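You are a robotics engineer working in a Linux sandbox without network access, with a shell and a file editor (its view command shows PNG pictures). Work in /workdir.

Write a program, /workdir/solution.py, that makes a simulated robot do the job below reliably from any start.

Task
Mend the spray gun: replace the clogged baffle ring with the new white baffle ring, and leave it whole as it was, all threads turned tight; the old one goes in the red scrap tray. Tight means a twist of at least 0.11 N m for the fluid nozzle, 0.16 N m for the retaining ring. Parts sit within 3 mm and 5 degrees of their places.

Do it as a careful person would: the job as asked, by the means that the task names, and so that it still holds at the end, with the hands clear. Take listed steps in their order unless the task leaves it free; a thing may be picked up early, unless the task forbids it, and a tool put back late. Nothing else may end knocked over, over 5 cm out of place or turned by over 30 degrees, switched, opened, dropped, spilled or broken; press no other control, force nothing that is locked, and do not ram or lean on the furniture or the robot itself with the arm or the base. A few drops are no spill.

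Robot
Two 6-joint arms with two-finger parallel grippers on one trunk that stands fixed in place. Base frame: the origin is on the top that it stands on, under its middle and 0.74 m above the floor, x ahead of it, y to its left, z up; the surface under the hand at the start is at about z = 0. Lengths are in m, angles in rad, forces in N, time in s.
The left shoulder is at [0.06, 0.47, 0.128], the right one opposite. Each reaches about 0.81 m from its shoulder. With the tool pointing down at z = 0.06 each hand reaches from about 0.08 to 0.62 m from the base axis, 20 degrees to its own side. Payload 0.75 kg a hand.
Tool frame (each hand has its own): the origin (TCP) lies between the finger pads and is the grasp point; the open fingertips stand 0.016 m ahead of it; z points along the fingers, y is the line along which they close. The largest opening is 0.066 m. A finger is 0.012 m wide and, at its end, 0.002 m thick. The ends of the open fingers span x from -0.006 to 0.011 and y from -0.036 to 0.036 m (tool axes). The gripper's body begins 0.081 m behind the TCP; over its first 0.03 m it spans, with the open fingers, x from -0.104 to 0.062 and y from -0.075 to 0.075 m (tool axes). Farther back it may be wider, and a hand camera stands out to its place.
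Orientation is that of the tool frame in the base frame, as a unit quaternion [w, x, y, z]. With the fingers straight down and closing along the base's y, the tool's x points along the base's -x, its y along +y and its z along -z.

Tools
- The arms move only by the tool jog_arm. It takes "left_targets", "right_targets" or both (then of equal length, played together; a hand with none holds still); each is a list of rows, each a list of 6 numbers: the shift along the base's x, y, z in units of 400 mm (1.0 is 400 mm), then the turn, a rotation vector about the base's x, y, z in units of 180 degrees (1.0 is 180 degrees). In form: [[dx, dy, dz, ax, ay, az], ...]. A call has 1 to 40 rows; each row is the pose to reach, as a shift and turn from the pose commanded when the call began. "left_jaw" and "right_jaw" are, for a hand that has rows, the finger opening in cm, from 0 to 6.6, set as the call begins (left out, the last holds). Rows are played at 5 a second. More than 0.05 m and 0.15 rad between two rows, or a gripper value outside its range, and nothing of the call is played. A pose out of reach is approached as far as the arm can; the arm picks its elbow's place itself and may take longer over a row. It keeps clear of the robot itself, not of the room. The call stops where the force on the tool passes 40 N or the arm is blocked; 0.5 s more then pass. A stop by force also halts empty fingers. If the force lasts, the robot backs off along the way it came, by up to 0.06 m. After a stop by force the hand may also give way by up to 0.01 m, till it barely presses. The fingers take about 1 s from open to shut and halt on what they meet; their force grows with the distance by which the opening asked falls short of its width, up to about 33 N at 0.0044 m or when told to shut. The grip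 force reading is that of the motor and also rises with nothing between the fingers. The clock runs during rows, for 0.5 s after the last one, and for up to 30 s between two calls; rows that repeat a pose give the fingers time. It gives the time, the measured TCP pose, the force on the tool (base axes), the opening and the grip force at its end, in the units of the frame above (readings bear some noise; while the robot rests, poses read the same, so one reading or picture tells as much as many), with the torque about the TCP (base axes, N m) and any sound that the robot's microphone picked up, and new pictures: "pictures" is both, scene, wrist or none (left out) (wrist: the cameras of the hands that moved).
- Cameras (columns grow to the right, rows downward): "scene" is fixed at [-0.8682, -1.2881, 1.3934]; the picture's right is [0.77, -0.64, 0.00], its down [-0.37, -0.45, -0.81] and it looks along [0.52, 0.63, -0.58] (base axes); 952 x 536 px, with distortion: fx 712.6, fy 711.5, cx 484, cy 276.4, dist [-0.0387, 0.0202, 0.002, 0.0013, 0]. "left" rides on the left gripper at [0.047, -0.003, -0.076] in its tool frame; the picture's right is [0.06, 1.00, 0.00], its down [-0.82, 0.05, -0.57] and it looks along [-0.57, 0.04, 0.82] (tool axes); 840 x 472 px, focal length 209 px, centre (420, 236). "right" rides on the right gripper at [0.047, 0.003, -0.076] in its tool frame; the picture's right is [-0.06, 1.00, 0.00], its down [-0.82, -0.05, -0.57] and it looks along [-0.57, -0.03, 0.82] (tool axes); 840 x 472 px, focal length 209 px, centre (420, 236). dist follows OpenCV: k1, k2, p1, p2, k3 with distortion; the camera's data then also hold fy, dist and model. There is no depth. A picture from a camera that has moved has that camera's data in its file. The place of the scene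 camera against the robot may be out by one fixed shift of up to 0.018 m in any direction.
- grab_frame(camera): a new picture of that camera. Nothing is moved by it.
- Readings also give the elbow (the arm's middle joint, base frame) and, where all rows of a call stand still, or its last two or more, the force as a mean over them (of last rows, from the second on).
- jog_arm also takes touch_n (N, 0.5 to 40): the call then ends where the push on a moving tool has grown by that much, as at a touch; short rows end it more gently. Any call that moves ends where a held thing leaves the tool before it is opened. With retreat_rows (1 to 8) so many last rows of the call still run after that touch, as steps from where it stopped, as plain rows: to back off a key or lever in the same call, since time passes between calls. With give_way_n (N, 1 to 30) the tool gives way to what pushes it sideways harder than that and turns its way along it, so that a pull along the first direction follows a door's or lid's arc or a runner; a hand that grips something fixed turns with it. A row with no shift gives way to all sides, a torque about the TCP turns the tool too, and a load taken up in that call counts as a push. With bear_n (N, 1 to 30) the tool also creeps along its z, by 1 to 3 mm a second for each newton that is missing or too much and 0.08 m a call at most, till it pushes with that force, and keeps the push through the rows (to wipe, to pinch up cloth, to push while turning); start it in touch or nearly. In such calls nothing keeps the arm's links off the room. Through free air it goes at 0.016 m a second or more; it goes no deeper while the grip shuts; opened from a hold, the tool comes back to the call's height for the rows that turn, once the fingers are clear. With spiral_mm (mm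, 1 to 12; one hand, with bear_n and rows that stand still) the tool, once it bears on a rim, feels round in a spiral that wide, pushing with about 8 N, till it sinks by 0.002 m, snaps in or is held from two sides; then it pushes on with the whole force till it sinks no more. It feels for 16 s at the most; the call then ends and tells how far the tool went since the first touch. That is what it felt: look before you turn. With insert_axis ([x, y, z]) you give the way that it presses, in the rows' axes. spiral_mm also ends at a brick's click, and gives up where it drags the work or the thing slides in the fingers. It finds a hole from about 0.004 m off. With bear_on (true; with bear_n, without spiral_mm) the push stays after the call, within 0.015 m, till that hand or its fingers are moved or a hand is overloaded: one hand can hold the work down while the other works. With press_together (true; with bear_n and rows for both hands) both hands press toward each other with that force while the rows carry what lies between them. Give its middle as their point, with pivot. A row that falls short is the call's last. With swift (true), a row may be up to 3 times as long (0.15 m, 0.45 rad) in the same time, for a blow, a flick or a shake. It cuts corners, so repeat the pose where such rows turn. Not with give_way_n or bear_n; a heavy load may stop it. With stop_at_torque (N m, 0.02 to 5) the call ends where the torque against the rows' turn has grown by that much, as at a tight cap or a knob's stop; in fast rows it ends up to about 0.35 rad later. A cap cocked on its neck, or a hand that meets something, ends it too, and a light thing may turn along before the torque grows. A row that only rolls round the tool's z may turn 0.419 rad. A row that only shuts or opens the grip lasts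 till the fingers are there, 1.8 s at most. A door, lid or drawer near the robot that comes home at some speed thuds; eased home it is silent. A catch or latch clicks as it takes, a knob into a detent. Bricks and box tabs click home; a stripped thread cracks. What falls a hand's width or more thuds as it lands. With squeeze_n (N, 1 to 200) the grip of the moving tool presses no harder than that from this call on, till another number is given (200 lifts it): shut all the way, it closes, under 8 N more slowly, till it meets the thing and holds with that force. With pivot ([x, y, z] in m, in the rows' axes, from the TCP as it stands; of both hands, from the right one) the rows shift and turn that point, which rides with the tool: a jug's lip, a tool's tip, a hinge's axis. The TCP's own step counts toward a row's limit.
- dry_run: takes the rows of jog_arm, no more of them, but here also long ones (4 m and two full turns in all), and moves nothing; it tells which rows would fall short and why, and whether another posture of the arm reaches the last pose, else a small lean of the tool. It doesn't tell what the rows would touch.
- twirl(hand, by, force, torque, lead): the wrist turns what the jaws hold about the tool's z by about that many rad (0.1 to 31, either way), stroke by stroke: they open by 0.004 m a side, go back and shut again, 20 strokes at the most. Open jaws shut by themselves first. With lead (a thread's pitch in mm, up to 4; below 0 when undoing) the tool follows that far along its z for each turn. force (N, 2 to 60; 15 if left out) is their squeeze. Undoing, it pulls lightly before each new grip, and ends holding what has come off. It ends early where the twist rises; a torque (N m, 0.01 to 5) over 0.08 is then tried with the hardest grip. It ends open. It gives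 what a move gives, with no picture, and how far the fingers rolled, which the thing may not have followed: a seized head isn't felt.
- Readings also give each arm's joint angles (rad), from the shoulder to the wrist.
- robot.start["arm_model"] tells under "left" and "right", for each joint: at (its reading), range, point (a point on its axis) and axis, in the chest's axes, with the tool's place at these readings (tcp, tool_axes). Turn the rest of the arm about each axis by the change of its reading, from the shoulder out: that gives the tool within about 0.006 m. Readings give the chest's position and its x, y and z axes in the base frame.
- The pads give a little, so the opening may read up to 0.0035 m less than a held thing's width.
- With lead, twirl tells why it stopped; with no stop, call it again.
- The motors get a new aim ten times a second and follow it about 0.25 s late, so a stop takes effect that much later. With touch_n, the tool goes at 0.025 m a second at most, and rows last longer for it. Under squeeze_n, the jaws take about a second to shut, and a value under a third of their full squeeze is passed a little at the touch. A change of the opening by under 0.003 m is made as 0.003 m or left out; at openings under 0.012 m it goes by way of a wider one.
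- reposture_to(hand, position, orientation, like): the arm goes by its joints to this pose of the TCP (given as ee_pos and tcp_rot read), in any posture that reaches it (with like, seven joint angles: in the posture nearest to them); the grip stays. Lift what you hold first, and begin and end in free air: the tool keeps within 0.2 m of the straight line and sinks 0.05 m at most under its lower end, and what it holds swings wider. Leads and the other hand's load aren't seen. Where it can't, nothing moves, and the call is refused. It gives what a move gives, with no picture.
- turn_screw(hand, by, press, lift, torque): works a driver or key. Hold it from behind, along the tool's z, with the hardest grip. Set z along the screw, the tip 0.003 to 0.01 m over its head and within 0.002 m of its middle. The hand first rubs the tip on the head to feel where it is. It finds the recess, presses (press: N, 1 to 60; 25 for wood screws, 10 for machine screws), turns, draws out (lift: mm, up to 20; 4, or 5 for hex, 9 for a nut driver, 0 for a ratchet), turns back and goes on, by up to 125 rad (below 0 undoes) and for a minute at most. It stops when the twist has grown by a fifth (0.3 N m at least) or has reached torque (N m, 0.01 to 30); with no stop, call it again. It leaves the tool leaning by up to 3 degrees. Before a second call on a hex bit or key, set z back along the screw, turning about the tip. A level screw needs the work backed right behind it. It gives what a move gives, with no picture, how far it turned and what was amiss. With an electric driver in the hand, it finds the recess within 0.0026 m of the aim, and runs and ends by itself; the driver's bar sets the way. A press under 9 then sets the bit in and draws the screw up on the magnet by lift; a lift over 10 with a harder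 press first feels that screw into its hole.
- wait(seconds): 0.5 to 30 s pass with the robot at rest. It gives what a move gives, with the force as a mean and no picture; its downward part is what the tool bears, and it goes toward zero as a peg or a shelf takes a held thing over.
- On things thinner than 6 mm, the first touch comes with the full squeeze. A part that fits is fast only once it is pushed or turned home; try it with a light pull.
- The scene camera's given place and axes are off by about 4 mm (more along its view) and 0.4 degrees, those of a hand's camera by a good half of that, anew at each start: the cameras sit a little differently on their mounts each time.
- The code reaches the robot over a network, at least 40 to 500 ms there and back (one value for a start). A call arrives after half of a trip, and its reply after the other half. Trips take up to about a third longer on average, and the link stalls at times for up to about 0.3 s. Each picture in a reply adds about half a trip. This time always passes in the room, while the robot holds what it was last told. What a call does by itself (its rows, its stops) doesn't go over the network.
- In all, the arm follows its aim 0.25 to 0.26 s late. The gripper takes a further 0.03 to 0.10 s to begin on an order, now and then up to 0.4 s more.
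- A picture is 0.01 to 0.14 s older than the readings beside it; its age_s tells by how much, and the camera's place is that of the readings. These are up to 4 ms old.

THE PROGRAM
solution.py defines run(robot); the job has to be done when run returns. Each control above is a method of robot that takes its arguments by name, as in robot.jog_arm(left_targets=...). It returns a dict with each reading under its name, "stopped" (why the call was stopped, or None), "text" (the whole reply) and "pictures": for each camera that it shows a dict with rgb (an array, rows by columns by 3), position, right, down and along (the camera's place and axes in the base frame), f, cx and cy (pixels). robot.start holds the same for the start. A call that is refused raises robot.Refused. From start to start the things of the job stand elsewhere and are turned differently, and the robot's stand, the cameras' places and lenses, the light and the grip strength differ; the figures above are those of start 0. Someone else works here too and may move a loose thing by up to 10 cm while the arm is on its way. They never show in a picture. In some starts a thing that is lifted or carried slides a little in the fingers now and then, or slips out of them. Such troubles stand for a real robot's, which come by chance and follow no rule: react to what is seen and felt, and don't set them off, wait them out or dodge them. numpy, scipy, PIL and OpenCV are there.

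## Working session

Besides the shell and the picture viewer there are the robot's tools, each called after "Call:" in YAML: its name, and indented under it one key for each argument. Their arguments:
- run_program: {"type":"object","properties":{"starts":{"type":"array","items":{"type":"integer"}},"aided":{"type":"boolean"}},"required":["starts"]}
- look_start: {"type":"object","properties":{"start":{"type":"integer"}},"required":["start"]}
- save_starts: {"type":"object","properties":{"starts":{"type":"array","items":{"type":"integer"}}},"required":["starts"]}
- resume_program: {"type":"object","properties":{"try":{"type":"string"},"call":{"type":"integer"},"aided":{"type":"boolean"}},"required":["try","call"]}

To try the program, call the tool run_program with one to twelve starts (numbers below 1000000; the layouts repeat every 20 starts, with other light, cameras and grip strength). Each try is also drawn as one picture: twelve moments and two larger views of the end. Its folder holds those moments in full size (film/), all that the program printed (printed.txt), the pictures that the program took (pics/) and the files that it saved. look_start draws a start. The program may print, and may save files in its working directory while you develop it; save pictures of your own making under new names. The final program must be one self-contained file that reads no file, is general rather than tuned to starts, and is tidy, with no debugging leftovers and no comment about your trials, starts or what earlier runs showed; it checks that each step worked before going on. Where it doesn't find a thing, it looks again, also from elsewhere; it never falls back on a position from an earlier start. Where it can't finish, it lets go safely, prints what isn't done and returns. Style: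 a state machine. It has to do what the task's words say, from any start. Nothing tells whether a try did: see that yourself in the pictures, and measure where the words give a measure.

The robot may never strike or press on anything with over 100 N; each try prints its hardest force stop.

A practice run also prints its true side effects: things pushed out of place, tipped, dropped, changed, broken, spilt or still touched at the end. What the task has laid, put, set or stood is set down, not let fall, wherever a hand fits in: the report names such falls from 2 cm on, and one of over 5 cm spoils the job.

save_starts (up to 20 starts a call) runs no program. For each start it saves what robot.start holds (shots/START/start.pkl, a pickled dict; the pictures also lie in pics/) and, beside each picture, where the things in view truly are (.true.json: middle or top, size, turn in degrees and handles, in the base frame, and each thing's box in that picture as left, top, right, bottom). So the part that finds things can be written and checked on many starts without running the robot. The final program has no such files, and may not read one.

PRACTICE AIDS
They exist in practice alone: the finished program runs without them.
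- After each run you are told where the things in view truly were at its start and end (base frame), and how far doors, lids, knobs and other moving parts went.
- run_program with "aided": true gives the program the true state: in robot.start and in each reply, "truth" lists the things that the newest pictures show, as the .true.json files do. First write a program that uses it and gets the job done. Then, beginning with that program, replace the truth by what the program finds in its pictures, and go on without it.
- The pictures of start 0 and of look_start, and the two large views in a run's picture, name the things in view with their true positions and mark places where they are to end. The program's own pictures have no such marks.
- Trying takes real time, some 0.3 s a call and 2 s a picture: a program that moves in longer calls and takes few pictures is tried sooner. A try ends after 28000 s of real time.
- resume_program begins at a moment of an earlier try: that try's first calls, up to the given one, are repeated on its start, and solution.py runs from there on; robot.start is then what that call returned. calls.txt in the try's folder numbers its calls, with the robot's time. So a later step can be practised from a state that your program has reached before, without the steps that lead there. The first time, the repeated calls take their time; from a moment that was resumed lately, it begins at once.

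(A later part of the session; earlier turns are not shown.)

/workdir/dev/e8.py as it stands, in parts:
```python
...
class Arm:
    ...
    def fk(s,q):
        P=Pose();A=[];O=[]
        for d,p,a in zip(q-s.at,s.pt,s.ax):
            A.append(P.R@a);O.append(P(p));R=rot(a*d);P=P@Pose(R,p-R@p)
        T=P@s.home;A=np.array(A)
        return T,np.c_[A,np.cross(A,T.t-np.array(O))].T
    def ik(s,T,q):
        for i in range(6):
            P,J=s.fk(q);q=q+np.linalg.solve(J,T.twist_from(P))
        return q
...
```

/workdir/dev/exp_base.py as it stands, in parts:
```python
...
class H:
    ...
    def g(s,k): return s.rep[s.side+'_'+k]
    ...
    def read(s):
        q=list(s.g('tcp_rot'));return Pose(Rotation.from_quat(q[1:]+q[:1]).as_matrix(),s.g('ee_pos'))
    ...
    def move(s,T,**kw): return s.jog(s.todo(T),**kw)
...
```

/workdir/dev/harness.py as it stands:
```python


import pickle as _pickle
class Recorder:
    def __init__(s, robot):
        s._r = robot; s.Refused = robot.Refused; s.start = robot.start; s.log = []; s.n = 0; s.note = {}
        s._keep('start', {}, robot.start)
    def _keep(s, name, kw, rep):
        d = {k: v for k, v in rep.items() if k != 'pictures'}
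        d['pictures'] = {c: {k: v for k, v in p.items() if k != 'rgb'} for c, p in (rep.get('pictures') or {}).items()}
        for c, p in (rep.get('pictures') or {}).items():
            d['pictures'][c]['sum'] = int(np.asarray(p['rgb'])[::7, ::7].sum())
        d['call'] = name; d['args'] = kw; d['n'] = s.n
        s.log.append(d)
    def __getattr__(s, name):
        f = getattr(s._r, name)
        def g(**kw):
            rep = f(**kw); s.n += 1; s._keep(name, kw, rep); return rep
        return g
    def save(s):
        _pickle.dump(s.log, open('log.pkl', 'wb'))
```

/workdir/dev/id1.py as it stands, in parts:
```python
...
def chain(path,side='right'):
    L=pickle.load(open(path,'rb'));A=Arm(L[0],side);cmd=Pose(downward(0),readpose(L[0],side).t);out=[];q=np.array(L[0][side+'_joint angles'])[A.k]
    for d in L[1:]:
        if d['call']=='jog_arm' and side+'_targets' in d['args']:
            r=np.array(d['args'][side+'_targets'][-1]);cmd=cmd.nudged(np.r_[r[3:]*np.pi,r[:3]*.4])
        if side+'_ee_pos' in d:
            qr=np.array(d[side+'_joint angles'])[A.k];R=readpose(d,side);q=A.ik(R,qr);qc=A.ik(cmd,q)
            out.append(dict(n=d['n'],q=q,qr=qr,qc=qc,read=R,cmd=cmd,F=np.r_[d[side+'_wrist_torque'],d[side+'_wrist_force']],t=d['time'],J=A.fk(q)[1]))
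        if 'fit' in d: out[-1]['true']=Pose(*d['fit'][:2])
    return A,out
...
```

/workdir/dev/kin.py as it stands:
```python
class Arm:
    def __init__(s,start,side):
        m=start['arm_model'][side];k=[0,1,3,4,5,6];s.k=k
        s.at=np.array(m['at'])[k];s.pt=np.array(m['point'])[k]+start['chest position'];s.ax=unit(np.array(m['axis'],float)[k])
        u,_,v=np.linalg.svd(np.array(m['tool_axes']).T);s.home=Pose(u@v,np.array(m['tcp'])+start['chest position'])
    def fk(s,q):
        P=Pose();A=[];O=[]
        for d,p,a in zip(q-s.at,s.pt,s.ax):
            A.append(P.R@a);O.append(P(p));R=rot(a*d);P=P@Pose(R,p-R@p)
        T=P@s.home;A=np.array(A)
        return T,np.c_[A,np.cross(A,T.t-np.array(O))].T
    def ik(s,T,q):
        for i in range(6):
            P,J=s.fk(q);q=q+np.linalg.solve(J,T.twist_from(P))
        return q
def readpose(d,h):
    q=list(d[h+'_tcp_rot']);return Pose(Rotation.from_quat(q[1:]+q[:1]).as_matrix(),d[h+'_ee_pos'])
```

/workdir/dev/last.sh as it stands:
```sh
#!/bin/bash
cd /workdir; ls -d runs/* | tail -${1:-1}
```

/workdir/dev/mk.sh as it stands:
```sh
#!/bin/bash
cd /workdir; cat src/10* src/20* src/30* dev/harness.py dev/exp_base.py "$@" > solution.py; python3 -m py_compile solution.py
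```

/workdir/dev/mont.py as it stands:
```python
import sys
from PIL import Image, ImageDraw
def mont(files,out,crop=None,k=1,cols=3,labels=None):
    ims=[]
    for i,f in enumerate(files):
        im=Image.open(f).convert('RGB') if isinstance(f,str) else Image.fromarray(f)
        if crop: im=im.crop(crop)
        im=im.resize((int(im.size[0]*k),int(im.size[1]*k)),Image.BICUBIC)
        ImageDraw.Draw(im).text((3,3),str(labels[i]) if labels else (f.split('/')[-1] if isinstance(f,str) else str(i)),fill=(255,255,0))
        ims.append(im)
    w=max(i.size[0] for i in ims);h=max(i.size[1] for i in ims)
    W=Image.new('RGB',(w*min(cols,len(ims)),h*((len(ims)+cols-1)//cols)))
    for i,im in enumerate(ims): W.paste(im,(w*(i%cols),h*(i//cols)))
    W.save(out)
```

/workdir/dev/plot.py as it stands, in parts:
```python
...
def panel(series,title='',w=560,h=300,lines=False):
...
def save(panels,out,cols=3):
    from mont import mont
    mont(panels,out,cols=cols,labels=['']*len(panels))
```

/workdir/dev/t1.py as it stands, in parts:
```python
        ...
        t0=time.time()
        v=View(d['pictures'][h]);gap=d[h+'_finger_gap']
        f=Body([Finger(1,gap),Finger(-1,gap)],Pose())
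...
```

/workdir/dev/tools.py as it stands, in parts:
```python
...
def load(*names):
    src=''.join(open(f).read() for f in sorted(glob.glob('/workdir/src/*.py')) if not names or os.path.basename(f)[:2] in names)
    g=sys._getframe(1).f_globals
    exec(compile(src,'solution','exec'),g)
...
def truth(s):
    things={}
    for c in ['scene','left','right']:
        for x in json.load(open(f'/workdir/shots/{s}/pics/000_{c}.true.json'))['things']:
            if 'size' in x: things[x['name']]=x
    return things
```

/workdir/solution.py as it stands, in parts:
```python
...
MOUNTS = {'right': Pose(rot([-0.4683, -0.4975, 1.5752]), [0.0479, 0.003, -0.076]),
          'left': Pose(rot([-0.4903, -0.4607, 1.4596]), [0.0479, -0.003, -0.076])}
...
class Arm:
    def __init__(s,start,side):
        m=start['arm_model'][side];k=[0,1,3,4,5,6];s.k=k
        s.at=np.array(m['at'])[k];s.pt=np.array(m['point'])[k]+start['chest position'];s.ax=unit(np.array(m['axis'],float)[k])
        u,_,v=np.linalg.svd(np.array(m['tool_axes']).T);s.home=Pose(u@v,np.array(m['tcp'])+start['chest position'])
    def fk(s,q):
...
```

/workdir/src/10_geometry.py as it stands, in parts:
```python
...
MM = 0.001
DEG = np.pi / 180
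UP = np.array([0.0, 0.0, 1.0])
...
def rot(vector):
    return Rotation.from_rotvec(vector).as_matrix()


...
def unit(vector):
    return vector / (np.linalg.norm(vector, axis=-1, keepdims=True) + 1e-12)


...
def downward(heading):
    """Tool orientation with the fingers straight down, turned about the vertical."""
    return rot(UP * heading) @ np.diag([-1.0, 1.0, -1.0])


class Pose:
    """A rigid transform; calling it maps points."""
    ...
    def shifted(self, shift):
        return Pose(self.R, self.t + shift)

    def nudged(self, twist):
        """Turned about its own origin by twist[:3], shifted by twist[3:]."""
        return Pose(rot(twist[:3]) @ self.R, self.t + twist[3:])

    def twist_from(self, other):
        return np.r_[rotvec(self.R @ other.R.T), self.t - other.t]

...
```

View /workdir/v/a.png

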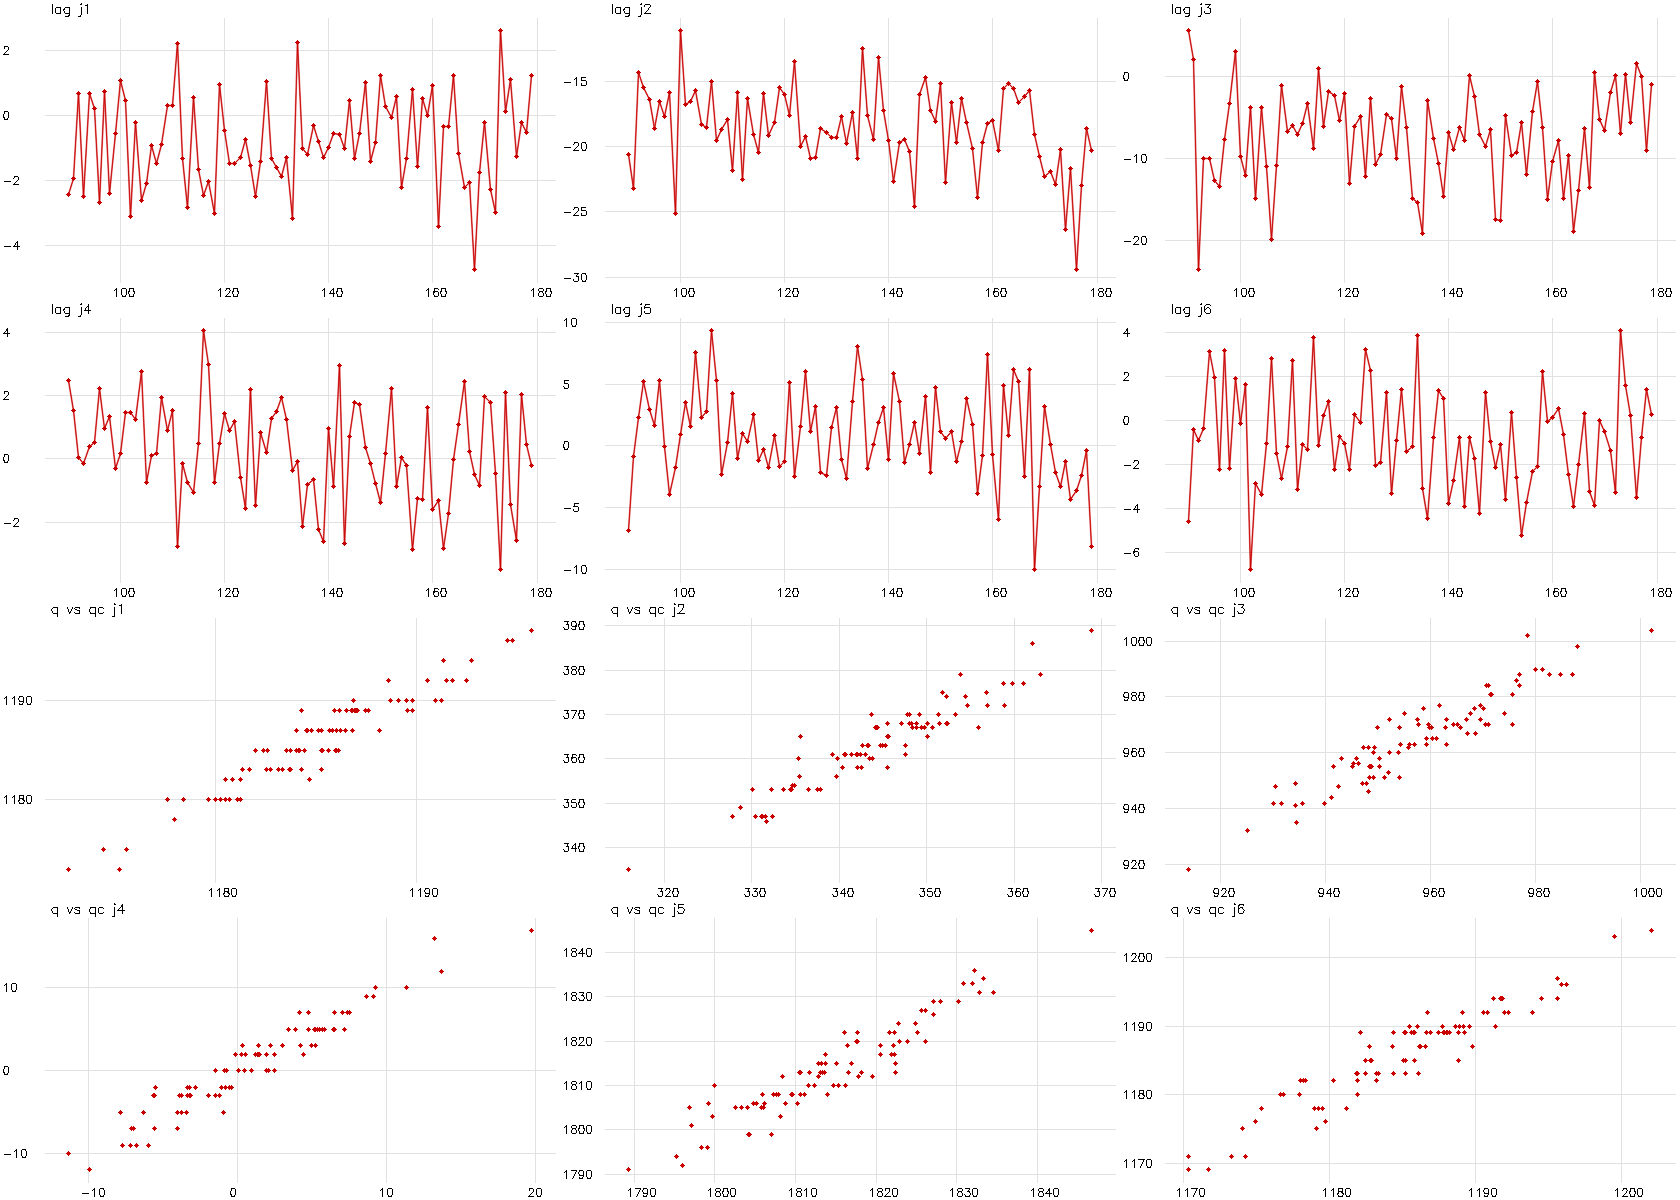

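```bash
cd /workdir; sed -n '1,/^W=/p' dev/e8.py > dev/e9.py; cat >> dev/e9.py <<'E'
def experiment(r):
    L=H(r,'left');L.move(Pose(downward(0),[.25,.42,.3]))
    A=Arm(r.start,'right');home=Pose(downward(0),[.23,-.05,.26])
    rep=r.reposture_to(hand='right',position=list(home.t),orientation=[0,0,1,0])
    def step(d,n=1,hold=0): r.jog_arm(right_targets=[[float(x) for x in np.r_[np.array(d)*min(i+1,n)/n*MM/.4,0,0,0]] for i in range(n+hold)])
    for i in range(20): step([0,0,0])
    for i in range(40): step([0,0,-.4])
    for i in range(10): step([0,0,0])
    for i in range(40): step([0,0,.4])
    for i in range(30): step([.4,0,0])
    for i in range(20): step([0,0,-2],4)
    for i in range(20): step([0,0,2],4)
    for i in range(20): step([0,0,-2],1,5)
    for i in range(20): step([0,0,2],1,5)
E
dev/mk.sh dev/e9.py
cat > dev/id4.py <<'E'
import sys;sys.path.insert(0,'/workdir/dev')
from id1 import *
L=pickle.load(open(sys.argv[1],'rb'));A=Arm(L[0],'right');cmd=Pose(downward(0),[.23,-.05,.26])
lag=[];tw=[];Q=[];QC=[];F=[]
for d in L[3:]:
    r=np.array(d['args']['right_targets'][-1]);cmd=cmd.nudged(np.r_[r[3:]*np.pi,r[:3]*.4])
    q=np.array(d['right_joint angles'])[A.k];qc=A.ik(cmd,q);lag.append(qc-q);tw.append(cmd.twist_from(A.fk(q)[0])/np.r_[[DEG]*3,[MM]*3]);Q.append(q);QC.append(qc);F.append(d['right_wrist_force'])
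lag=np.array(lag)*1000;tw=np.array(tw);n=np.arange(len(lag));Q=np.array(Q)*1000;QC=np.array(QC)*1000;F=np.array(F)
P=[plot.panel([(n,Q[:,j]-Q[0,j]),(n,QC[:,j]-Q[0,j])],f'q,qc j{j+1}',lines=True,w=850) for j in (1,2)]+[plot.panel([(n,lag[:,j]) for j in js],f'lag {js}',lines=True,w=850) for js in [(1,2,4),(0,3,5)]]+[plot.panel([(n,tw[:,j]) for j in (3,4,5)],'cart lag',lines=True,w=850),plot.panel([(n,F[:,j]) for j in range(3)],'F',lines=True,w=850)]
plot.save(P,'/workdir/v/a.png',2)
E
```

```text
(no output)
```

Call:
run_program:
  starts: [9]

```text
start 9: the program ran to its end; ended at 235 s after 222 calls; force stops 0; side effects: none; picture: runs/010_start9/film.png
truly, at the start (base frame, m): spray gun vice middle [0.196, 0.033, 0.083], turned -83.0 degrees; white baffle ring middle [0.27, -0.223, 0.019], turned -99.0 degrees; brass air cap middle [0.21, -0.021, 0.173], turned -83.0 degrees; fluid nozzle middle [0.21, -0.021, 0.167], turned -83.0 degrees; retaining ring middle [0.21, -0.021, 0.149], turned -83.0 degrees; red scrap tray inside top [0.232, 0.271, 0.004], turned -106.0 degrees; spray gun leaflet middle [0.496, -0.059, 0.133], turned -97.0 degrees; gun parts board middle [0.238, -0.293, 0.011], turned -99.0 degrees; red scrap tray middle [0.232, 0.271, 0.014], turned -106.0 degrees
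truly, at the end (base frame, m): spray gun vice middle [0.196, 0.033, 0.083], turned -83.0 degrees; white baffle ring middle [0.27, -0.223, 0.019], turned -99.0 degrees; brass air cap middle [0.21, -0.021, 0.173], turned -83.0 degrees; fluid nozzle middle [0.21, -0.021, 0.167], turned -83.0 degrees; retaining ring middle [0.21, -0.021, 0.149], turned -83.0 degrees; red scrap tray inside top [0.232, 0.271, 0.004], turned -106.0 degrees; spray gun leaflet middle [0.496, -0.059, 0.133], turned -97.0 degrees; red scrap tray middle [0.232, 0.271, 0.014], turned -106.0 degrees; gun parts board middle [0.238, -0.293, 0.011], turned -99.0 degrees
```

```bash
cd /workdir; python3 dev/id4.py $(dev/last.sh)/log.pkl
```

```text
(no output)
```

View /workdir/v/a.png

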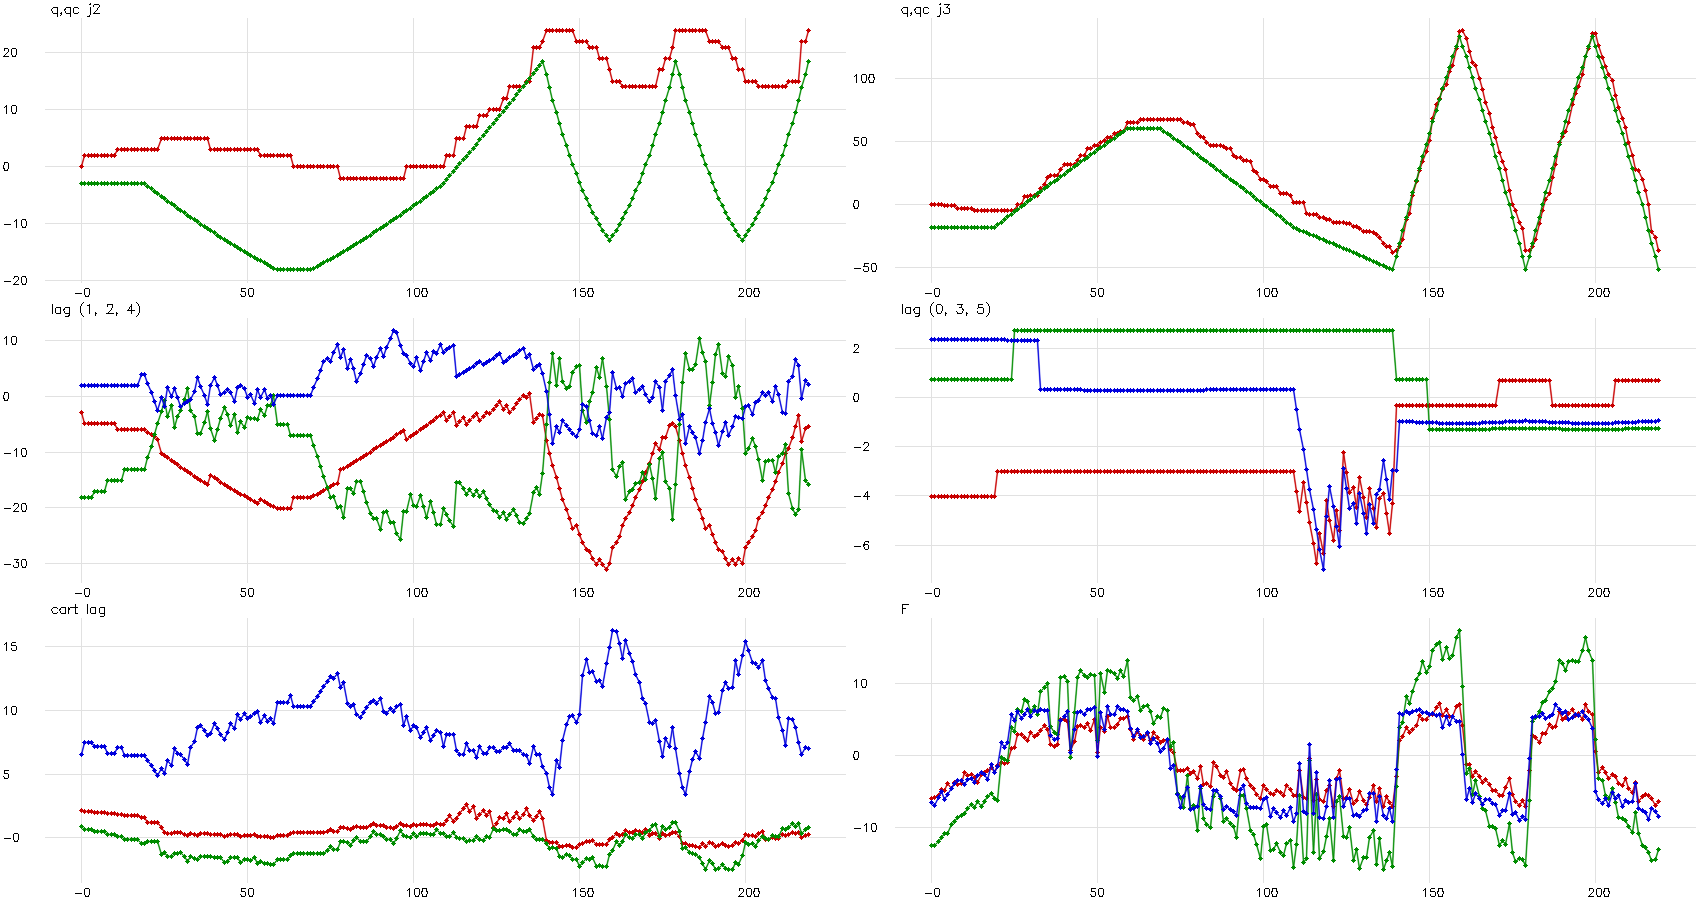

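```bash
cd /workdir; cat > dev/id5.py <<'E'
import sys;sys.path.insert(0,'/workdir/dev')
from id1 import *
P=[]
for f in ['runs/008_start9/log.pkl','runs/008_start14/log.pkl']:
    A,o=chain(f);o=[x for x in o[8:] if 'true' in x]
    e=np.array([x['true'].twist_from(A.fk(x['qr'])[0]) for x in o]);e-=e.mean(0);print((e/np.r_[[DEG]*3,[MM]*3]).std(0))
    ej=np.array([np.linalg.solve(x['J'],ee) for x,ee in zip(o,e)])*1000;lag=np.array([x['qc']-x['qr'] for x in o])*1000;qr=np.array([x['qr'] for x in o])*1000
    P+=[plot.panel([(lag[:,j],ej[:,j])],f'err vs lag j{j+1}',w=300) for j in range(6)]
    P+=[plot.panel([(qr[:,j],ej[:,j])],f'err vs q j{j+1}',w=300) for j in range(6)]
plot.save(P,'/workdir/v/a.png',6)
E
python3 dev/id5.py
```

```text
[0.08 0.06 0.05 0.37 0.2  0.58]
[0.12 0.13 0.09 0.34 0.23 0.51]
```

View /workdir/v/a.png

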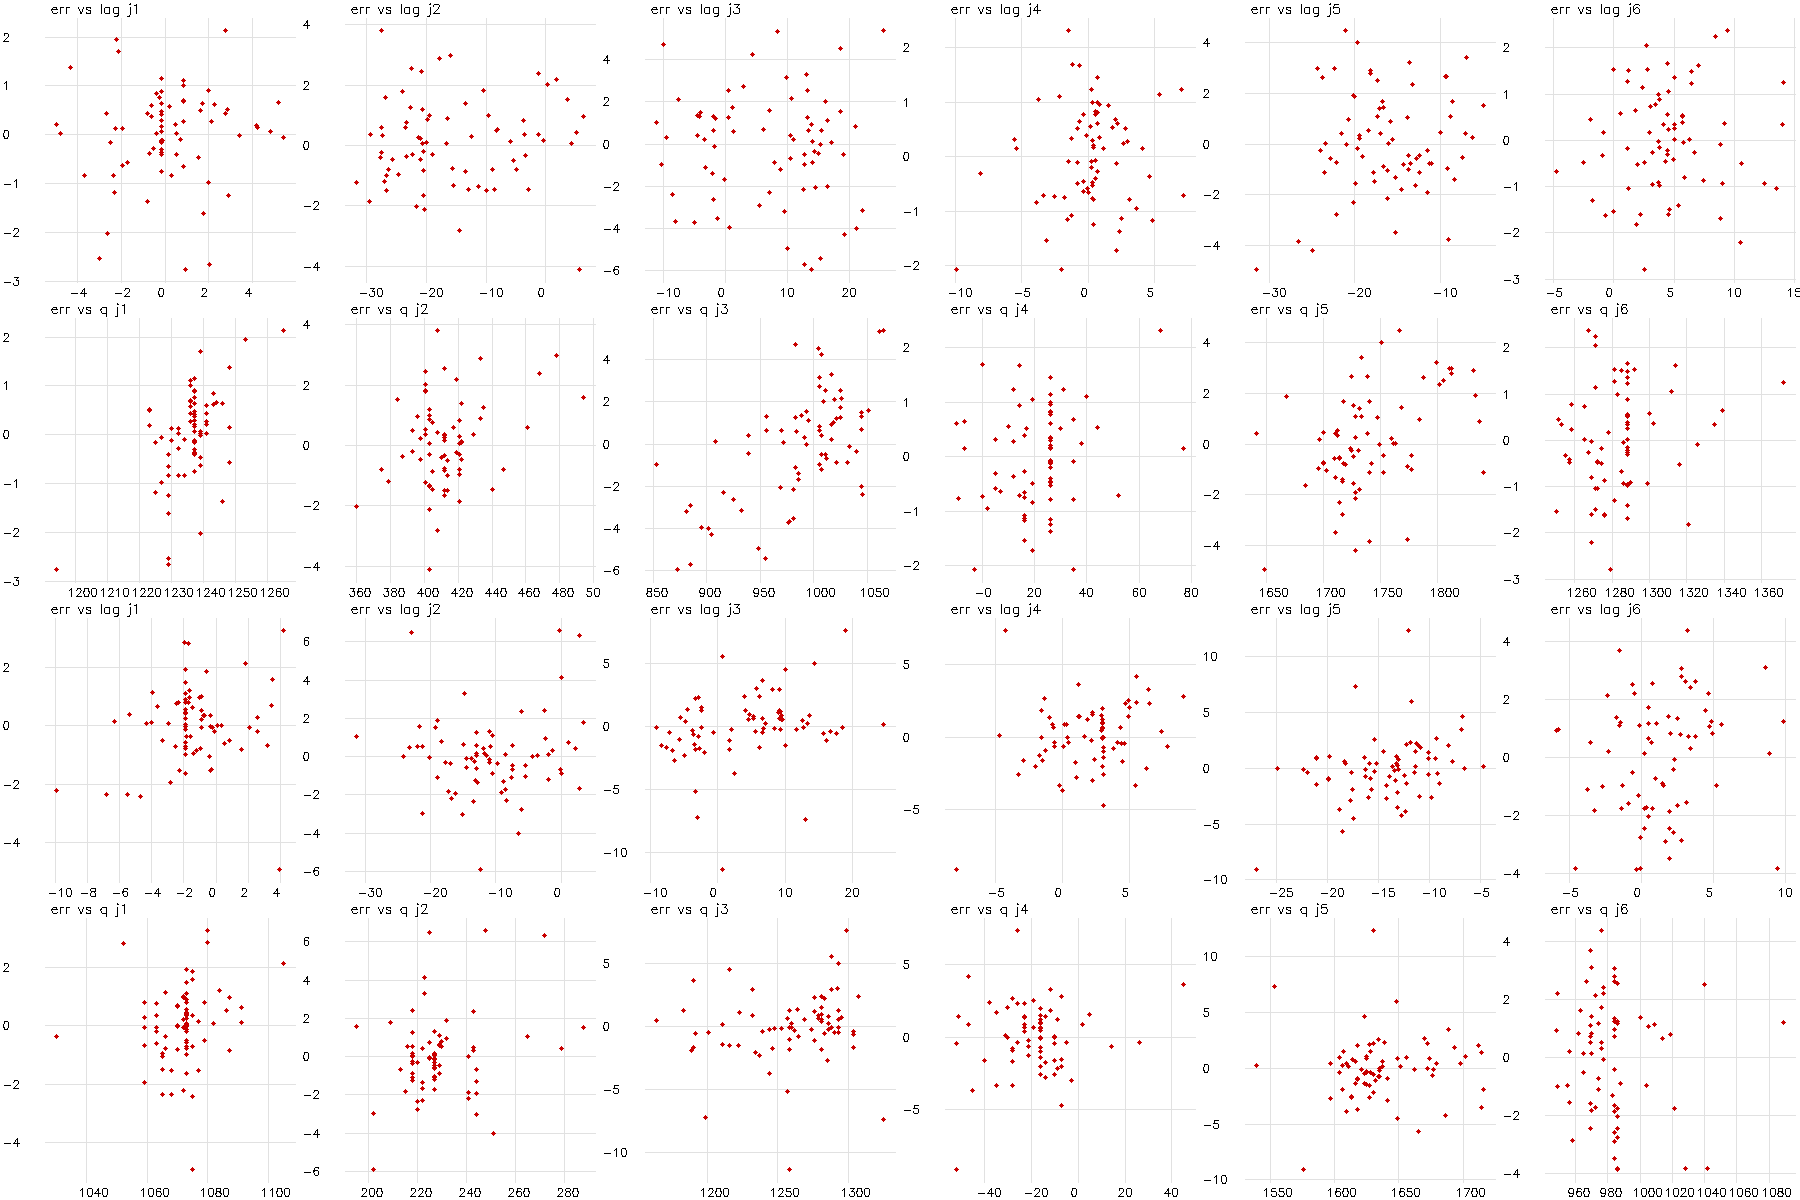

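```bash
cd /workdir; cat > dev/t3.py <<'E'
import sys;sys.path.insert(0,'/workdir/dev')
from tools import *
load('10');exec(open('/workdir/dev/kin.py').read())
def solve(A,T,q):
    for i in range(40):
        P,J=A.fk(q);e=T.twist_from(P);q=q+np.clip(np.linalg.solve(J.T@J+1e-5*np.eye(6),J.T@e),-.2,.2)
    return q,np.linalg.norm(e[3:])<1e-4
for s in range(20):
    st=pickle.load(open(f'shots/{s}/start.pkl','rb'));t=truth(s);g=t['retaining ring'];A=Arm(st,'right');B=Arm(st,'left')
    c=np.array(g['centre']);zs=[]
    for z in np.arange(.16,.4,.01):
        q,ok=solve(A,Pose(downward(0),[*c[:2],z]),A.at)
        if not ok: break
        zs.append((z,q))
    d=c[:2]-[.06,.47];hd=np.arctan2(d[1],d[0]);res=[]
    for lean in [0,10,15,20,25,30,35]:
        R=rot(np.cross(UP,np.r_[unit(d),0])*-lean*DEG)@downward(hd)
        q,ok=solve(B,Pose(R,[*c[:2],.20]),B.at);res.append(round(q[2],2) if ok else None)
    b=t['gun parts board'];tr=t['red scrap tray']
    print(s,c[:2]*1000,g['yaw'],'dR %.3f'%np.hypot(c[0]-.06,c[1]+.47),'zmax %.2f'%zs[-1][0],'q3@160 %.2f @230 %.2f'%(zs[0][1][2],zs[min(7,len(zs)-1)][1][2]),'dL %.3f'%np.hypot(*d),[None if x is None else float(x) for x in res],'board',np.array(b['centre'][:2])*1000,b['yaw'],'leaf',t['spray gun leaflet']['centre'][:2],t['spray gun leaflet']['yaw'])
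E
python3 dev/t3.py
```

```text
0 [266. -77.] -116.0 dR 0.444 zmax 0.34 q3@160 1.39 @230 1.16 dL 0.585 [None, None, 0.57, 0.8, 0.97, 1.11, 1.23] board [ 266. -282.] -106.0 leaf [0.531, -0.085] -92.0
1 [223.  -7.] -73.0 dR 0.491 zmax 0.28 q3@160 1.12 @230 0.83 dL 0.504 [0.86, 1.13, 1.25, 1.35, 1.45, 1.55, 1.64] board [ 192. -277.] -58.0 leaf [0.419, -0.069] -91.0
2 [142. -79.] -106.0 dR 0.400 zmax 0.38 q3@160 1.60 @230 1.39 dL 0.555 [None, 0.71, 0.9, 1.05, 1.18, 1.29, 1.4] board [ 243. -269.] -92.0 leaf [0.492, -0.142] -103.0
3 [218.  25.] -111.0 dR 0.520 zmax 0.23 q3@160 0.90 @230 0.45 dL 0.472 [1.1, 1.32, 1.41, 1.51, 1.6, 1.68, 1.77] board [ 247. -251.] -81.0 leaf [0.483, -0.053] -82.0
4 [201. -50.] -85.0 dR 0.443 zmax 0.34 q3@160 1.40 @230 1.17 dL 0.539 [0.38, 0.88, 1.03, 1.16, 1.27, 1.38, 1.48] board [ 269. -240.] -73.0 leaf [0.511, -0.049] -84.0
5 [158. -31.] -115.0 dR 0.450 zmax 0.33 q3@160 1.36 @230 1.13 dL 0.510 [0.8, 1.09, 1.21, 1.32, 1.42, 1.52, 1.61] board [ 301. -244.] -87.0 leaf [0.584, 0.062] -92.0
6 [264.  16.] -104.0 dR 0.527 zmax 0.22 q3@160 0.83 @230 0.41 dL 0.498 [0.91, 1.17, 1.28, 1.38, 1.48, 1.58, 1.66] board [ 285. -178.] -104.0 leaf [0.517, 0.127] -81.0
7 [148. -79.] -126.0 dR 0.401 zmax 0.38 q3@160 1.60 @230 1.39 dL 0.556 [None, 0.7, 0.89, 1.04, 1.17, 1.29, 1.39] board [ 233. -276.] -87.0 leaf [0.458, -0.135] -86.0
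8 [226. -65.] -106.0 dR 0.438 zmax 0.34 q3@160 1.42 @230 1.19 dL 0.560 [None, 0.65, 0.85, 1.01, 1.15, 1.26, 1.37] board [ 237. -282.] -74.0 leaf [0.461, -0.146] -96.0
9 [210. -21.] -83.0 dR 0.473 zmax 0.30 q3@160 1.23 @230 0.97 dL 0.513 [0.77, 1.07, 1.19, 1.3, 1.41, 1.51, 1.6] board [ 238. -293.] -99.0 leaf [0.496, -0.059] -97.0
10 [ 239. -148.] -106.0 dR 0.368 zmax 0.39 q3@160 1.73 @230 1.53 dL 0.643 [None, None, None, None, None, 0.56, 0.8] board [ 223. -339.] -73.0 leaf [0.46, -0.124] -87.0
11 [272. -27.] -89.0 dR 0.491 zmax 0.28 q3@160 1.11 @230 0.82 dL 0.540 [0.31, 0.86, 1.01, 1.15, 1.26, 1.37, 1.47] board [ 288. -235.] -96.0 leaf [0.529, -0.114] -103.0
12 [263. -74.] -114.0 dR 0.445 zmax 0.33 q3@160 1.39 @230 1.15 dL 0.581 [None, None, 0.63, 0.84, 1.01, 1.14, 1.26] board [ 285. -324.] -125.0 leaf [0.565, -0.177] -90.0
13 [200. -80.] -102.0 dR 0.414 zmax 0.37 q3@160 1.54 @230 1.32 dL 0.568 [None, 0.54, 0.78, 0.95, 1.1, 1.22, 1.33] board [ 300. -295.] -90.0 leaf [0.524, -0.022] -76.0
14 [ 267. -100.] -53.0 dR 0.424 zmax 0.36 q3@160 1.49 @230 1.27 dL 0.606 [None, None, None, 0.53, 0.78, 0.95, 1.1] board [ 300. -295.] -90.0 leaf [0.517, -0.115] -79.0
15 [226.  57.] -142.0 dR 0.553 zmax 0.17 q3@160 0.50 @230 0.39 dL 0.445 [1.26, 1.45, 1.54, 1.63, 1.71, 1.79, 1.87] board [ 311. -232.] -93.0 leaf [0.562, 0.06] -92.0
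16 [298. -56.] -106.0 dR 0.478 zmax 0.30 q3@160 1.20 @230 0.94 dL 0.577 [None, 0.25, 0.67, 0.87, 1.03, 1.16, 1.28] board [ 314. -262.] -106.0 leaf [0.539, -0.115] -93.0
17 [274. -45.] -62.0 dR 0.476 zmax 0.30 q3@160 1.21 @230 0.95 dL 0.558 [None, 0.68, 0.87, 1.03, 1.16, 1.28, 1.38] board [ 309. -271.] -96.0 leaf [0.509, -0.115] -87.0
18 [235. -79.] -130.0 dR 0.428 zmax 0.35 q3@160 1.47 @230 1.25 dL 0.576 [None, 0.32, 0.69, 0.88, 1.04, 1.17, 1.28] board [ 244. -330.] -102.0 leaf [0.52, -0.009] -87.0
19 [250. -86.] -68.0 dR 0.428 zmax 0.35 q3@160 1.47 @230 1.25 dL 0.588 [None, None, 0.52, 0.78, 0.95, 1.09, 1.22] board [ 296. -288.] -93.0 leaf [0.463, 0.064] -80.0
```

```bash
cd /workdir; cat > src/40_arm.py <<'E'


# --------------------------------------------------------------------- arm

class Trouble(Exception):
    """A step did not work."""


class Arm:
    """One arm, moved in joint space so that each joint's friction and sag can be allowed for."""

    JOINTS = [0, 1, 3, 4, 5, 6]
    STICTION = np.array([3.5, 12, 8, 3.5, 4.5, 4]) * 1e-3      # how far the aim leads a moving joint
    SCATTER = np.array([2, 4, 4, 2, 2.5, 2]) * 1e-3            # how well a joint that moves can be placed
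    TOLERANCE = np.array([0.6 * DEG, 0.6 * DEG, 1.0 * DEG, 0.4 * MM, 0.4 * MM, 1.5 * MM])
    SUBSETS = [np.array(s) for s in itertools.product([False, True], repeat=6)]

    def __init__(self, robot, side):
        self.robot, self.side = robot, side
        model, chest = robot.start['arm_model'][side], np.array(robot.start['chest position'])
        self.rest, self.limits, points, axes = (np.array(model[key], float)[self.JOINTS]
                                                for key in ('at', 'range', 'point', 'axis'))
        self.points, self.axes = points + chest, unit(axes)
        self.shoulder = self.points[1]
        self.rest_pose = Pose(Rotation.from_matrix(np.array(model['tool_axes']).T).as_matrix(), model['tcp'] + chest)
        self.mount = MOUNTS[side]
        self.error = np.zeros(6)                                # from the pose that is read to the true one
        self.sag = np.array([0, -16, -9, 0, 0, 0]) * 1e-3
        self.take(robot.start)
        self.command = Pose(downward(0), self.read.t)

    def take(self, reply):
        self.joints = np.array(reply[self.side + '_joint angles'])[self.JOINTS]
        self.gap = reply[self.side + '_finger_gap']
        self.torque = np.array(reply[self.side + '_wrist_torque'])
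        self.force = np.array(reply[self.side + '_wrist_force'])
        self.read = self.forward(self.joints)[0]

    @property
    def pose(self):
        return self.read.nudged(self.error)

    def forward(self, joints):
        pose, axes, points = Pose(), [], []
        for angle, point, axis in zip(joints - self.rest, self.points, self.axes):
            axes.append(pose.R @ axis)
            points.append(pose(point))
            turn = rot(axis * angle)
            pose = pose @ Pose(turn, point - turn @ point)
        pose = pose @ self.rest_pose
        return pose, np.c_[axes, np.cross(axes, pose.t - np.array(points))].T

    def solve(self, pose, joints):
        """The joint readings at a true pose, next to the given ones; None where it is out of reach."""
        goal = Pose(rot(-self.error[:3]) @ pose.R, pose.t - self.error[3:])
        for _ in range(40):
            there, jacobian = self.forward(joints)
            miss = goal.twist_from(there)
            if np.linalg.norm(miss) < 1e-5:
                inside = (joints > self.limits[:, 0] + 0.03) & (joints < self.limits[:, 1] - 0.03)
                return joints if inside.all() and joints[2] > 0.4 else None
            step = np.linalg.solve(jacobian.T @ jacobian + 1e-6 * np.eye(6), jacobian.T @ miss)
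            joints = joints + step / max(1, abs(step).max() / 0.3)
        return None

    def anchor(self, pose):
        """Go to a pose in free air by an absolute order, so that the commanded pose is known."""
        x, y, z, w = Rotation.from_matrix(pose.R).as_quat()
        self.take(self.robot.reposture_to(hand=self.side, position=pose.t.tolist(), orientation=[w, x, y, z]))
        self.command = pose

    def play(self, aims, jaw=None, **options):
        """Send joint aims as rows."""
        if jaw is not None:
            options[self.side + '_jaw'] = float(jaw * 100)
        for first in range(0, len(aims), 40):
            poses = [self.forward(aim)[0] for aim in aims[first:first + 40]]
            twists = [pose.twist_from(self.command) for pose in poses]
            rows = [np.r_[twist[3:] / 0.4, twist[:3] / np.pi].tolist() for twist in twists]
            reply = self.robot.jog_arm(**{self.side + '_targets': rows}, **options)
            self.take(reply)
            self.command = poses[-1]
            if reply['stopped']:
                self.command = self.read
                raise Trouble(f'the {self.side} arm was stopped: {reply["stopped"]}')

    def follow(self, path, learn=0.4):
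        """Run through joint positions, each joint's aim leading by its friction; end relaxed."""
        path = np.array(path)
        lead = np.clip(np.diff(path, axis=0, prepend=[self.joints]) / 1e-4, -1, 1) * self.STICTION
        aims = list(path + self.sag + lead)
        self.play(aims + [aims[-1]] * 2 + [path[-1] + self.sag])
        self.sag += learn * np.clip(path[-1] - self.joints, -0.015, 0.015)

    def glide(self, target, pace=25 * MM, learn=0.4):
        """Move along a straight line."""
        start, joints, path = self.pose, self.joints, []
        twist = target.twist_from(start)
        count = int(max(np.linalg.norm(twist[3:]) / pace, np.linalg.norm(twist[:3]) / 0.1)) + 1
        for share in np.arange(1, count + 1) / count:
            joints = self.solve(start.nudged(twist * share), joints)
            if joints is None:
                raise Trouble(f'the {self.side} arm cannot reach {target.t.round(3)}')
            path.append(joints)
        self.follow(path, learn)

    def miss(self, target):
        """How many tolerances the tool is from a pose."""
        return np.linalg.norm(target.twist_from(self.pose) / self.TOLERANCE)

    def trim(self, target, learn=0.4):
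        """Make a small move with just those joints that promise the closest result."""
        jacobian = self.forward(self.joints)[1] / self.TOLERANCE[:, None]
        wanted = target.twist_from(self.pose) / self.TOLERANCE
        options = []
        for subset in self.SUBSETS:
            step = np.zeros(6)
            step[subset] = np.linalg.lstsq(jacobian[:, subset], wanted, rcond=None)[0]
            cost = ((wanted - jacobian @ step) ** 2).sum() + ((jacobian * self.SCATTER * subset) ** 2).sum()
            options.append((cost, step))
        step = min(options, key=lambda option: option[0])[1]
        count = 2 + int(np.linalg.norm(wanted[3:] * self.TOLERANCE[3:]) / (3 * MM))
        if step.any():
            self.follow([self.joints + step * (k + 1) / count for k in range(count)], learn)
        return step.any()
E
sed -i '1i import itertools\n' src/10_geometry.py
cat > dev/mk.sh <<'E'
#!/bin/bash
cd /workdir; cat src/[1-4]* dev/harness.py "$@" > solution.py; python3 -m py_compile solution.py
E
cat >> dev/harness.py <<'E'
np.set_printoptions(precision=2,suppress=True,linewidth=200)
U=np.r_[[DEG]*3,[MM]*3]
def run(robot):
    r=Recorder(robot)
    try: experiment(r)
    finally: r.save()
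E
cat > dev/e10.py <<'E'
def experiment(r):
    L=Arm(r,'left');L.anchor(Pose(downward(0),[.25,.42,.3]))
    A=Arm(r,'right');home=Pose(downward(0),[.23,-.05,.26]);A.anchor(home)
    rng=np.random.default_rng(2);res=[];moves=[]
    for i in range(20):
        T=home.nudged(np.r_[rng.normal(size=3)*2*DEG,rng.normal(size=3)*10*MM]);A.glide(T);e=[T.twist_from(A.pose)];n=0
        for k in range(4):
            n+=A.trim(T);e.append(T.twist_from(A.pose))
        res.append(e);moves.append(n)
    print(np.sqrt((np.array(res)**2).mean(0))/U,np.mean(moves),A.sag*1000)
    for st in [2,4,8]:
        res=[]
        for rep in range(2):
            for z in list(range(0,-33,-st))+list(range(-32,1,st)):
                T=home.shifted(UP*z*MM);A.trim(T);res.append(T.twist_from(A.pose))
        print(st,np.sqrt((np.array(res)[2:]**2).mean(0))/U,abs(np.array(res)[2:]).max(0)/U,A.sag*1000)
E
dev/mk.sh dev/e10.py
```

```text
(no output)
```

Call:
run_program:
  starts: [9,14]
  aided: true

```text
start 9: the program ran to its end; ended at 324 s after 194 calls; force stops 0; side effects: none; picture: runs/011_start9/film.png
truly, at the start (base frame, m): spray gun vice middle [0.196, 0.033, 0.083], turned -83.0 degrees; white baffle ring middle [0.27, -0.223, 0.019], turned -99.0 degrees; brass air cap middle [0.21, -0.021, 0.173], turned -83.0 degrees; fluid nozzle middle [0.21, -0.021, 0.167], turned -83.0 degrees; retaining ring middle [0.21, -0.021, 0.149], turned -83.0 degrees; red scrap tray inside top [0.232, 0.271, 0.004], turned -106.0 degrees; spray gun leaflet middle [0.496, -0.059, 0.133], turned -97.0 degrees; gun parts board middle [0.238, -0.293, 0.011], turned -99.0 degrees; red scrap tray middle [0.232, 0.271, 0.014], turned -106.0 degrees
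truly, at the end (base frame, m): spray gun vice middle [0.196, 0.033, 0.083], turned -83.0 degrees; white baffle ring middle [0.27, -0.223, 0.019], turned -99.0 degrees; brass air cap middle [0.21, -0.021, 0.173], turned -83.0 degrees; fluid nozzle middle [0.21, -0.021, 0.167], turned -83.0 degrees; retaining ring middle [0.21, -0.021, 0.149], turned -83.0 degrees; red scrap tray inside top [0.232, 0.271, 0.004], turned -106.0 degrees; spray gun leaflet middle [0.496, -0.059, 0.133], turned -97.0 degrees; red scrap tray middle [0.232, 0.271, 0.014], turned -106.0 degrees; gun parts board middle [0.238, -0.293, 0.011], turned -99.0 degrees
[[0.17 0.1  0.2  0.88 1.17 1.56]
 [0.38 0.25 0.16 0.46 0.61 1.15]
 [0.27 0.28 0.12 0.46 0.46 1.15]
 [0.26 0.28 0.16 0.42 0.42 0.93]
 [0.33 0.3  0.13 0.41 0.5  0.9 ]] 3.4 [  0.59 -19.03  -1.6   -0.87  -2.92  -1.54]
2 [0.51 0.35 0.11 0.38 0.57 1.64] [1.05 0.89 0.3  1.2  1.52 3.73] [ -2.1  -18.51  -3.68  -0.17  -0.13   0.04]
4 [0.65 0.48 0.02 0.48 0.66 1.56] [1.51 0.97 0.04 1.31 1.9  3.36] [ -1.7  -16.75  -9.62   1.13   2.88   0.04]
8 [0.58 0.22 0.09 0.46 0.67 1.68] [1.08 0.4  0.14 1.28 2.14 4.31] [ -0.1  -15.38  -8.43  -1.07   0.2   -0.1 ]

start 14: the program ran to its end; ended at 352 s after 189 calls; force stops 0; side effects: none; picture: runs/011_start14/film.png
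truly, at the start (base frame, m): spray gun vice middle [0.229, -0.06, 0.083], turned -53.0 degrees; white baffle ring middle [0.32, -0.22, 0.019], turned -90.0 degrees; brass air cap middle [0.267, -0.1, 0.173], turned -53.0 degrees; fluid nozzle middle [0.267, -0.1, 0.167], turned -53.0 degrees; retaining ring middle [0.267, -0.1, 0.149], turned -53.0 degrees; red scrap tray inside top [0.279, 0.224, 0.004], turned -83.0 degrees; spray gun leaflet middle [0.517, -0.115, 0.133], turned -79.0 degrees; gun parts board middle [0.3, -0.295, 0.011], turned -90.0 degrees; red scrap tray middle [0.279, 0.224, 0.014], turned -83.0 degrees
truly, at the end (base frame, m): spray gun vice middle [0.229, -0.06, 0.083], turned -53.0 degrees; white baffle ring middle [0.32, -0.22, 0.019], turned -90.0 degrees; brass air cap middle [0.267, -0.1, 0.173], turned -53.0 degrees; fluid nozzle middle [0.267, -0.1, 0.167], turned -53.0 degrees; retaining ring middle [0.267, -0.1, 0.149], turned -53.0 degrees; red scrap tray inside top [0.279, 0.224, 0.004], turned -83.0 degrees; spray gun leaflet middle [0.517, -0.115, 0.133], turned -79.0 degrees; red scrap tray middle [0.279, 0.224, 0.014], turned -83.0 degrees; gun parts board middle [0.3, -0.295, 0.011], turned -90.0 degrees
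[[0.18 0.14 0.18 1.38 1.28 2.13]
 [0.39 0.4  0.19 0.48 0.77 1.2 ]
 [0.39 0.36 0.13 0.32 0.58 1.16]
 [0.31 0.44 0.13 0.41 0.46 1.01]
 [0.27 0.33 0.11 0.38 0.33 1.38]] 2.85 [  0.14 -12.98 -10.54   0.89   1.57  -0.88]
2 [0.6  0.44 0.09 0.45 0.6  1.7 ] [1.19 0.92 0.35 1.5  1.54 3.84] [ -0.59 -11.51  -9.38  -0.2    2.08  -0.86]
4 [0.57 0.42 0.17 0.61 0.74 1.93] [1.2  0.83 0.33 1.18 1.4  4.19] [ -1.39 -14.65 -13.07   1.05   0.49  -0.35]
8 [0.48 0.25 0.16 0.43 0.76 1.2 ] [0.94 0.59 0.3  0.85 2.1  1.89] [ -1.39 -11.6  -14.92  -0.93   1.14  -0.75]
```

```bash
cd /workdir; cat > dev/id6.py <<'E'
import sys;sys.path.insert(0,'/workdir/dev')
from id1 import *
P=[]
for f in ['runs/009_start9/log.pkl','runs/009_start14/log.pkl']:
    L=pickle.load(open(f,'rb'));A=Arm(L[0],'right');cmd=Pose(downward(0),[.23,-.05,.26]);X=[];Y=[];Z=[]
    for d in L[3:]:
        r=np.array(d['args']['right_targets'][-1]);c0=cmd;cmd=cmd.nudged(np.r_[r[3:]*np.pi,r[:3]*.4])
        q=np.array(d['right_joint angles'])[A.k];qc=A.ik(cmd,q)
        if d['x'][0] in('dither','dither2'): X.append(cmd.twist_from(c0));Y.append(cmd.twist_from(A.fk(q)[0]));Z.append(cmd.twist_from(Pose(downward(0),[.23,-.05,.26])))
    U=np.r_[[DEG]*3,[MM]*3];X=np.array(X)/U;Y=np.array(Y)/U;Z=np.array(Z)/U
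    P+=[plot.panel([(X[:,j],Y[:,j])],f'cart lag vs dcmd {j}',w=300) for j in range(6)]
    P+=[plot.panel([(Z[:,j],Y[:,j])],f'cart lag vs cmd {j}',w=300) for j in range(6)]
plot.save(P,'/workdir/v/a.png',6)
E
python3 dev/id6.py
```

```text
(no output)
```

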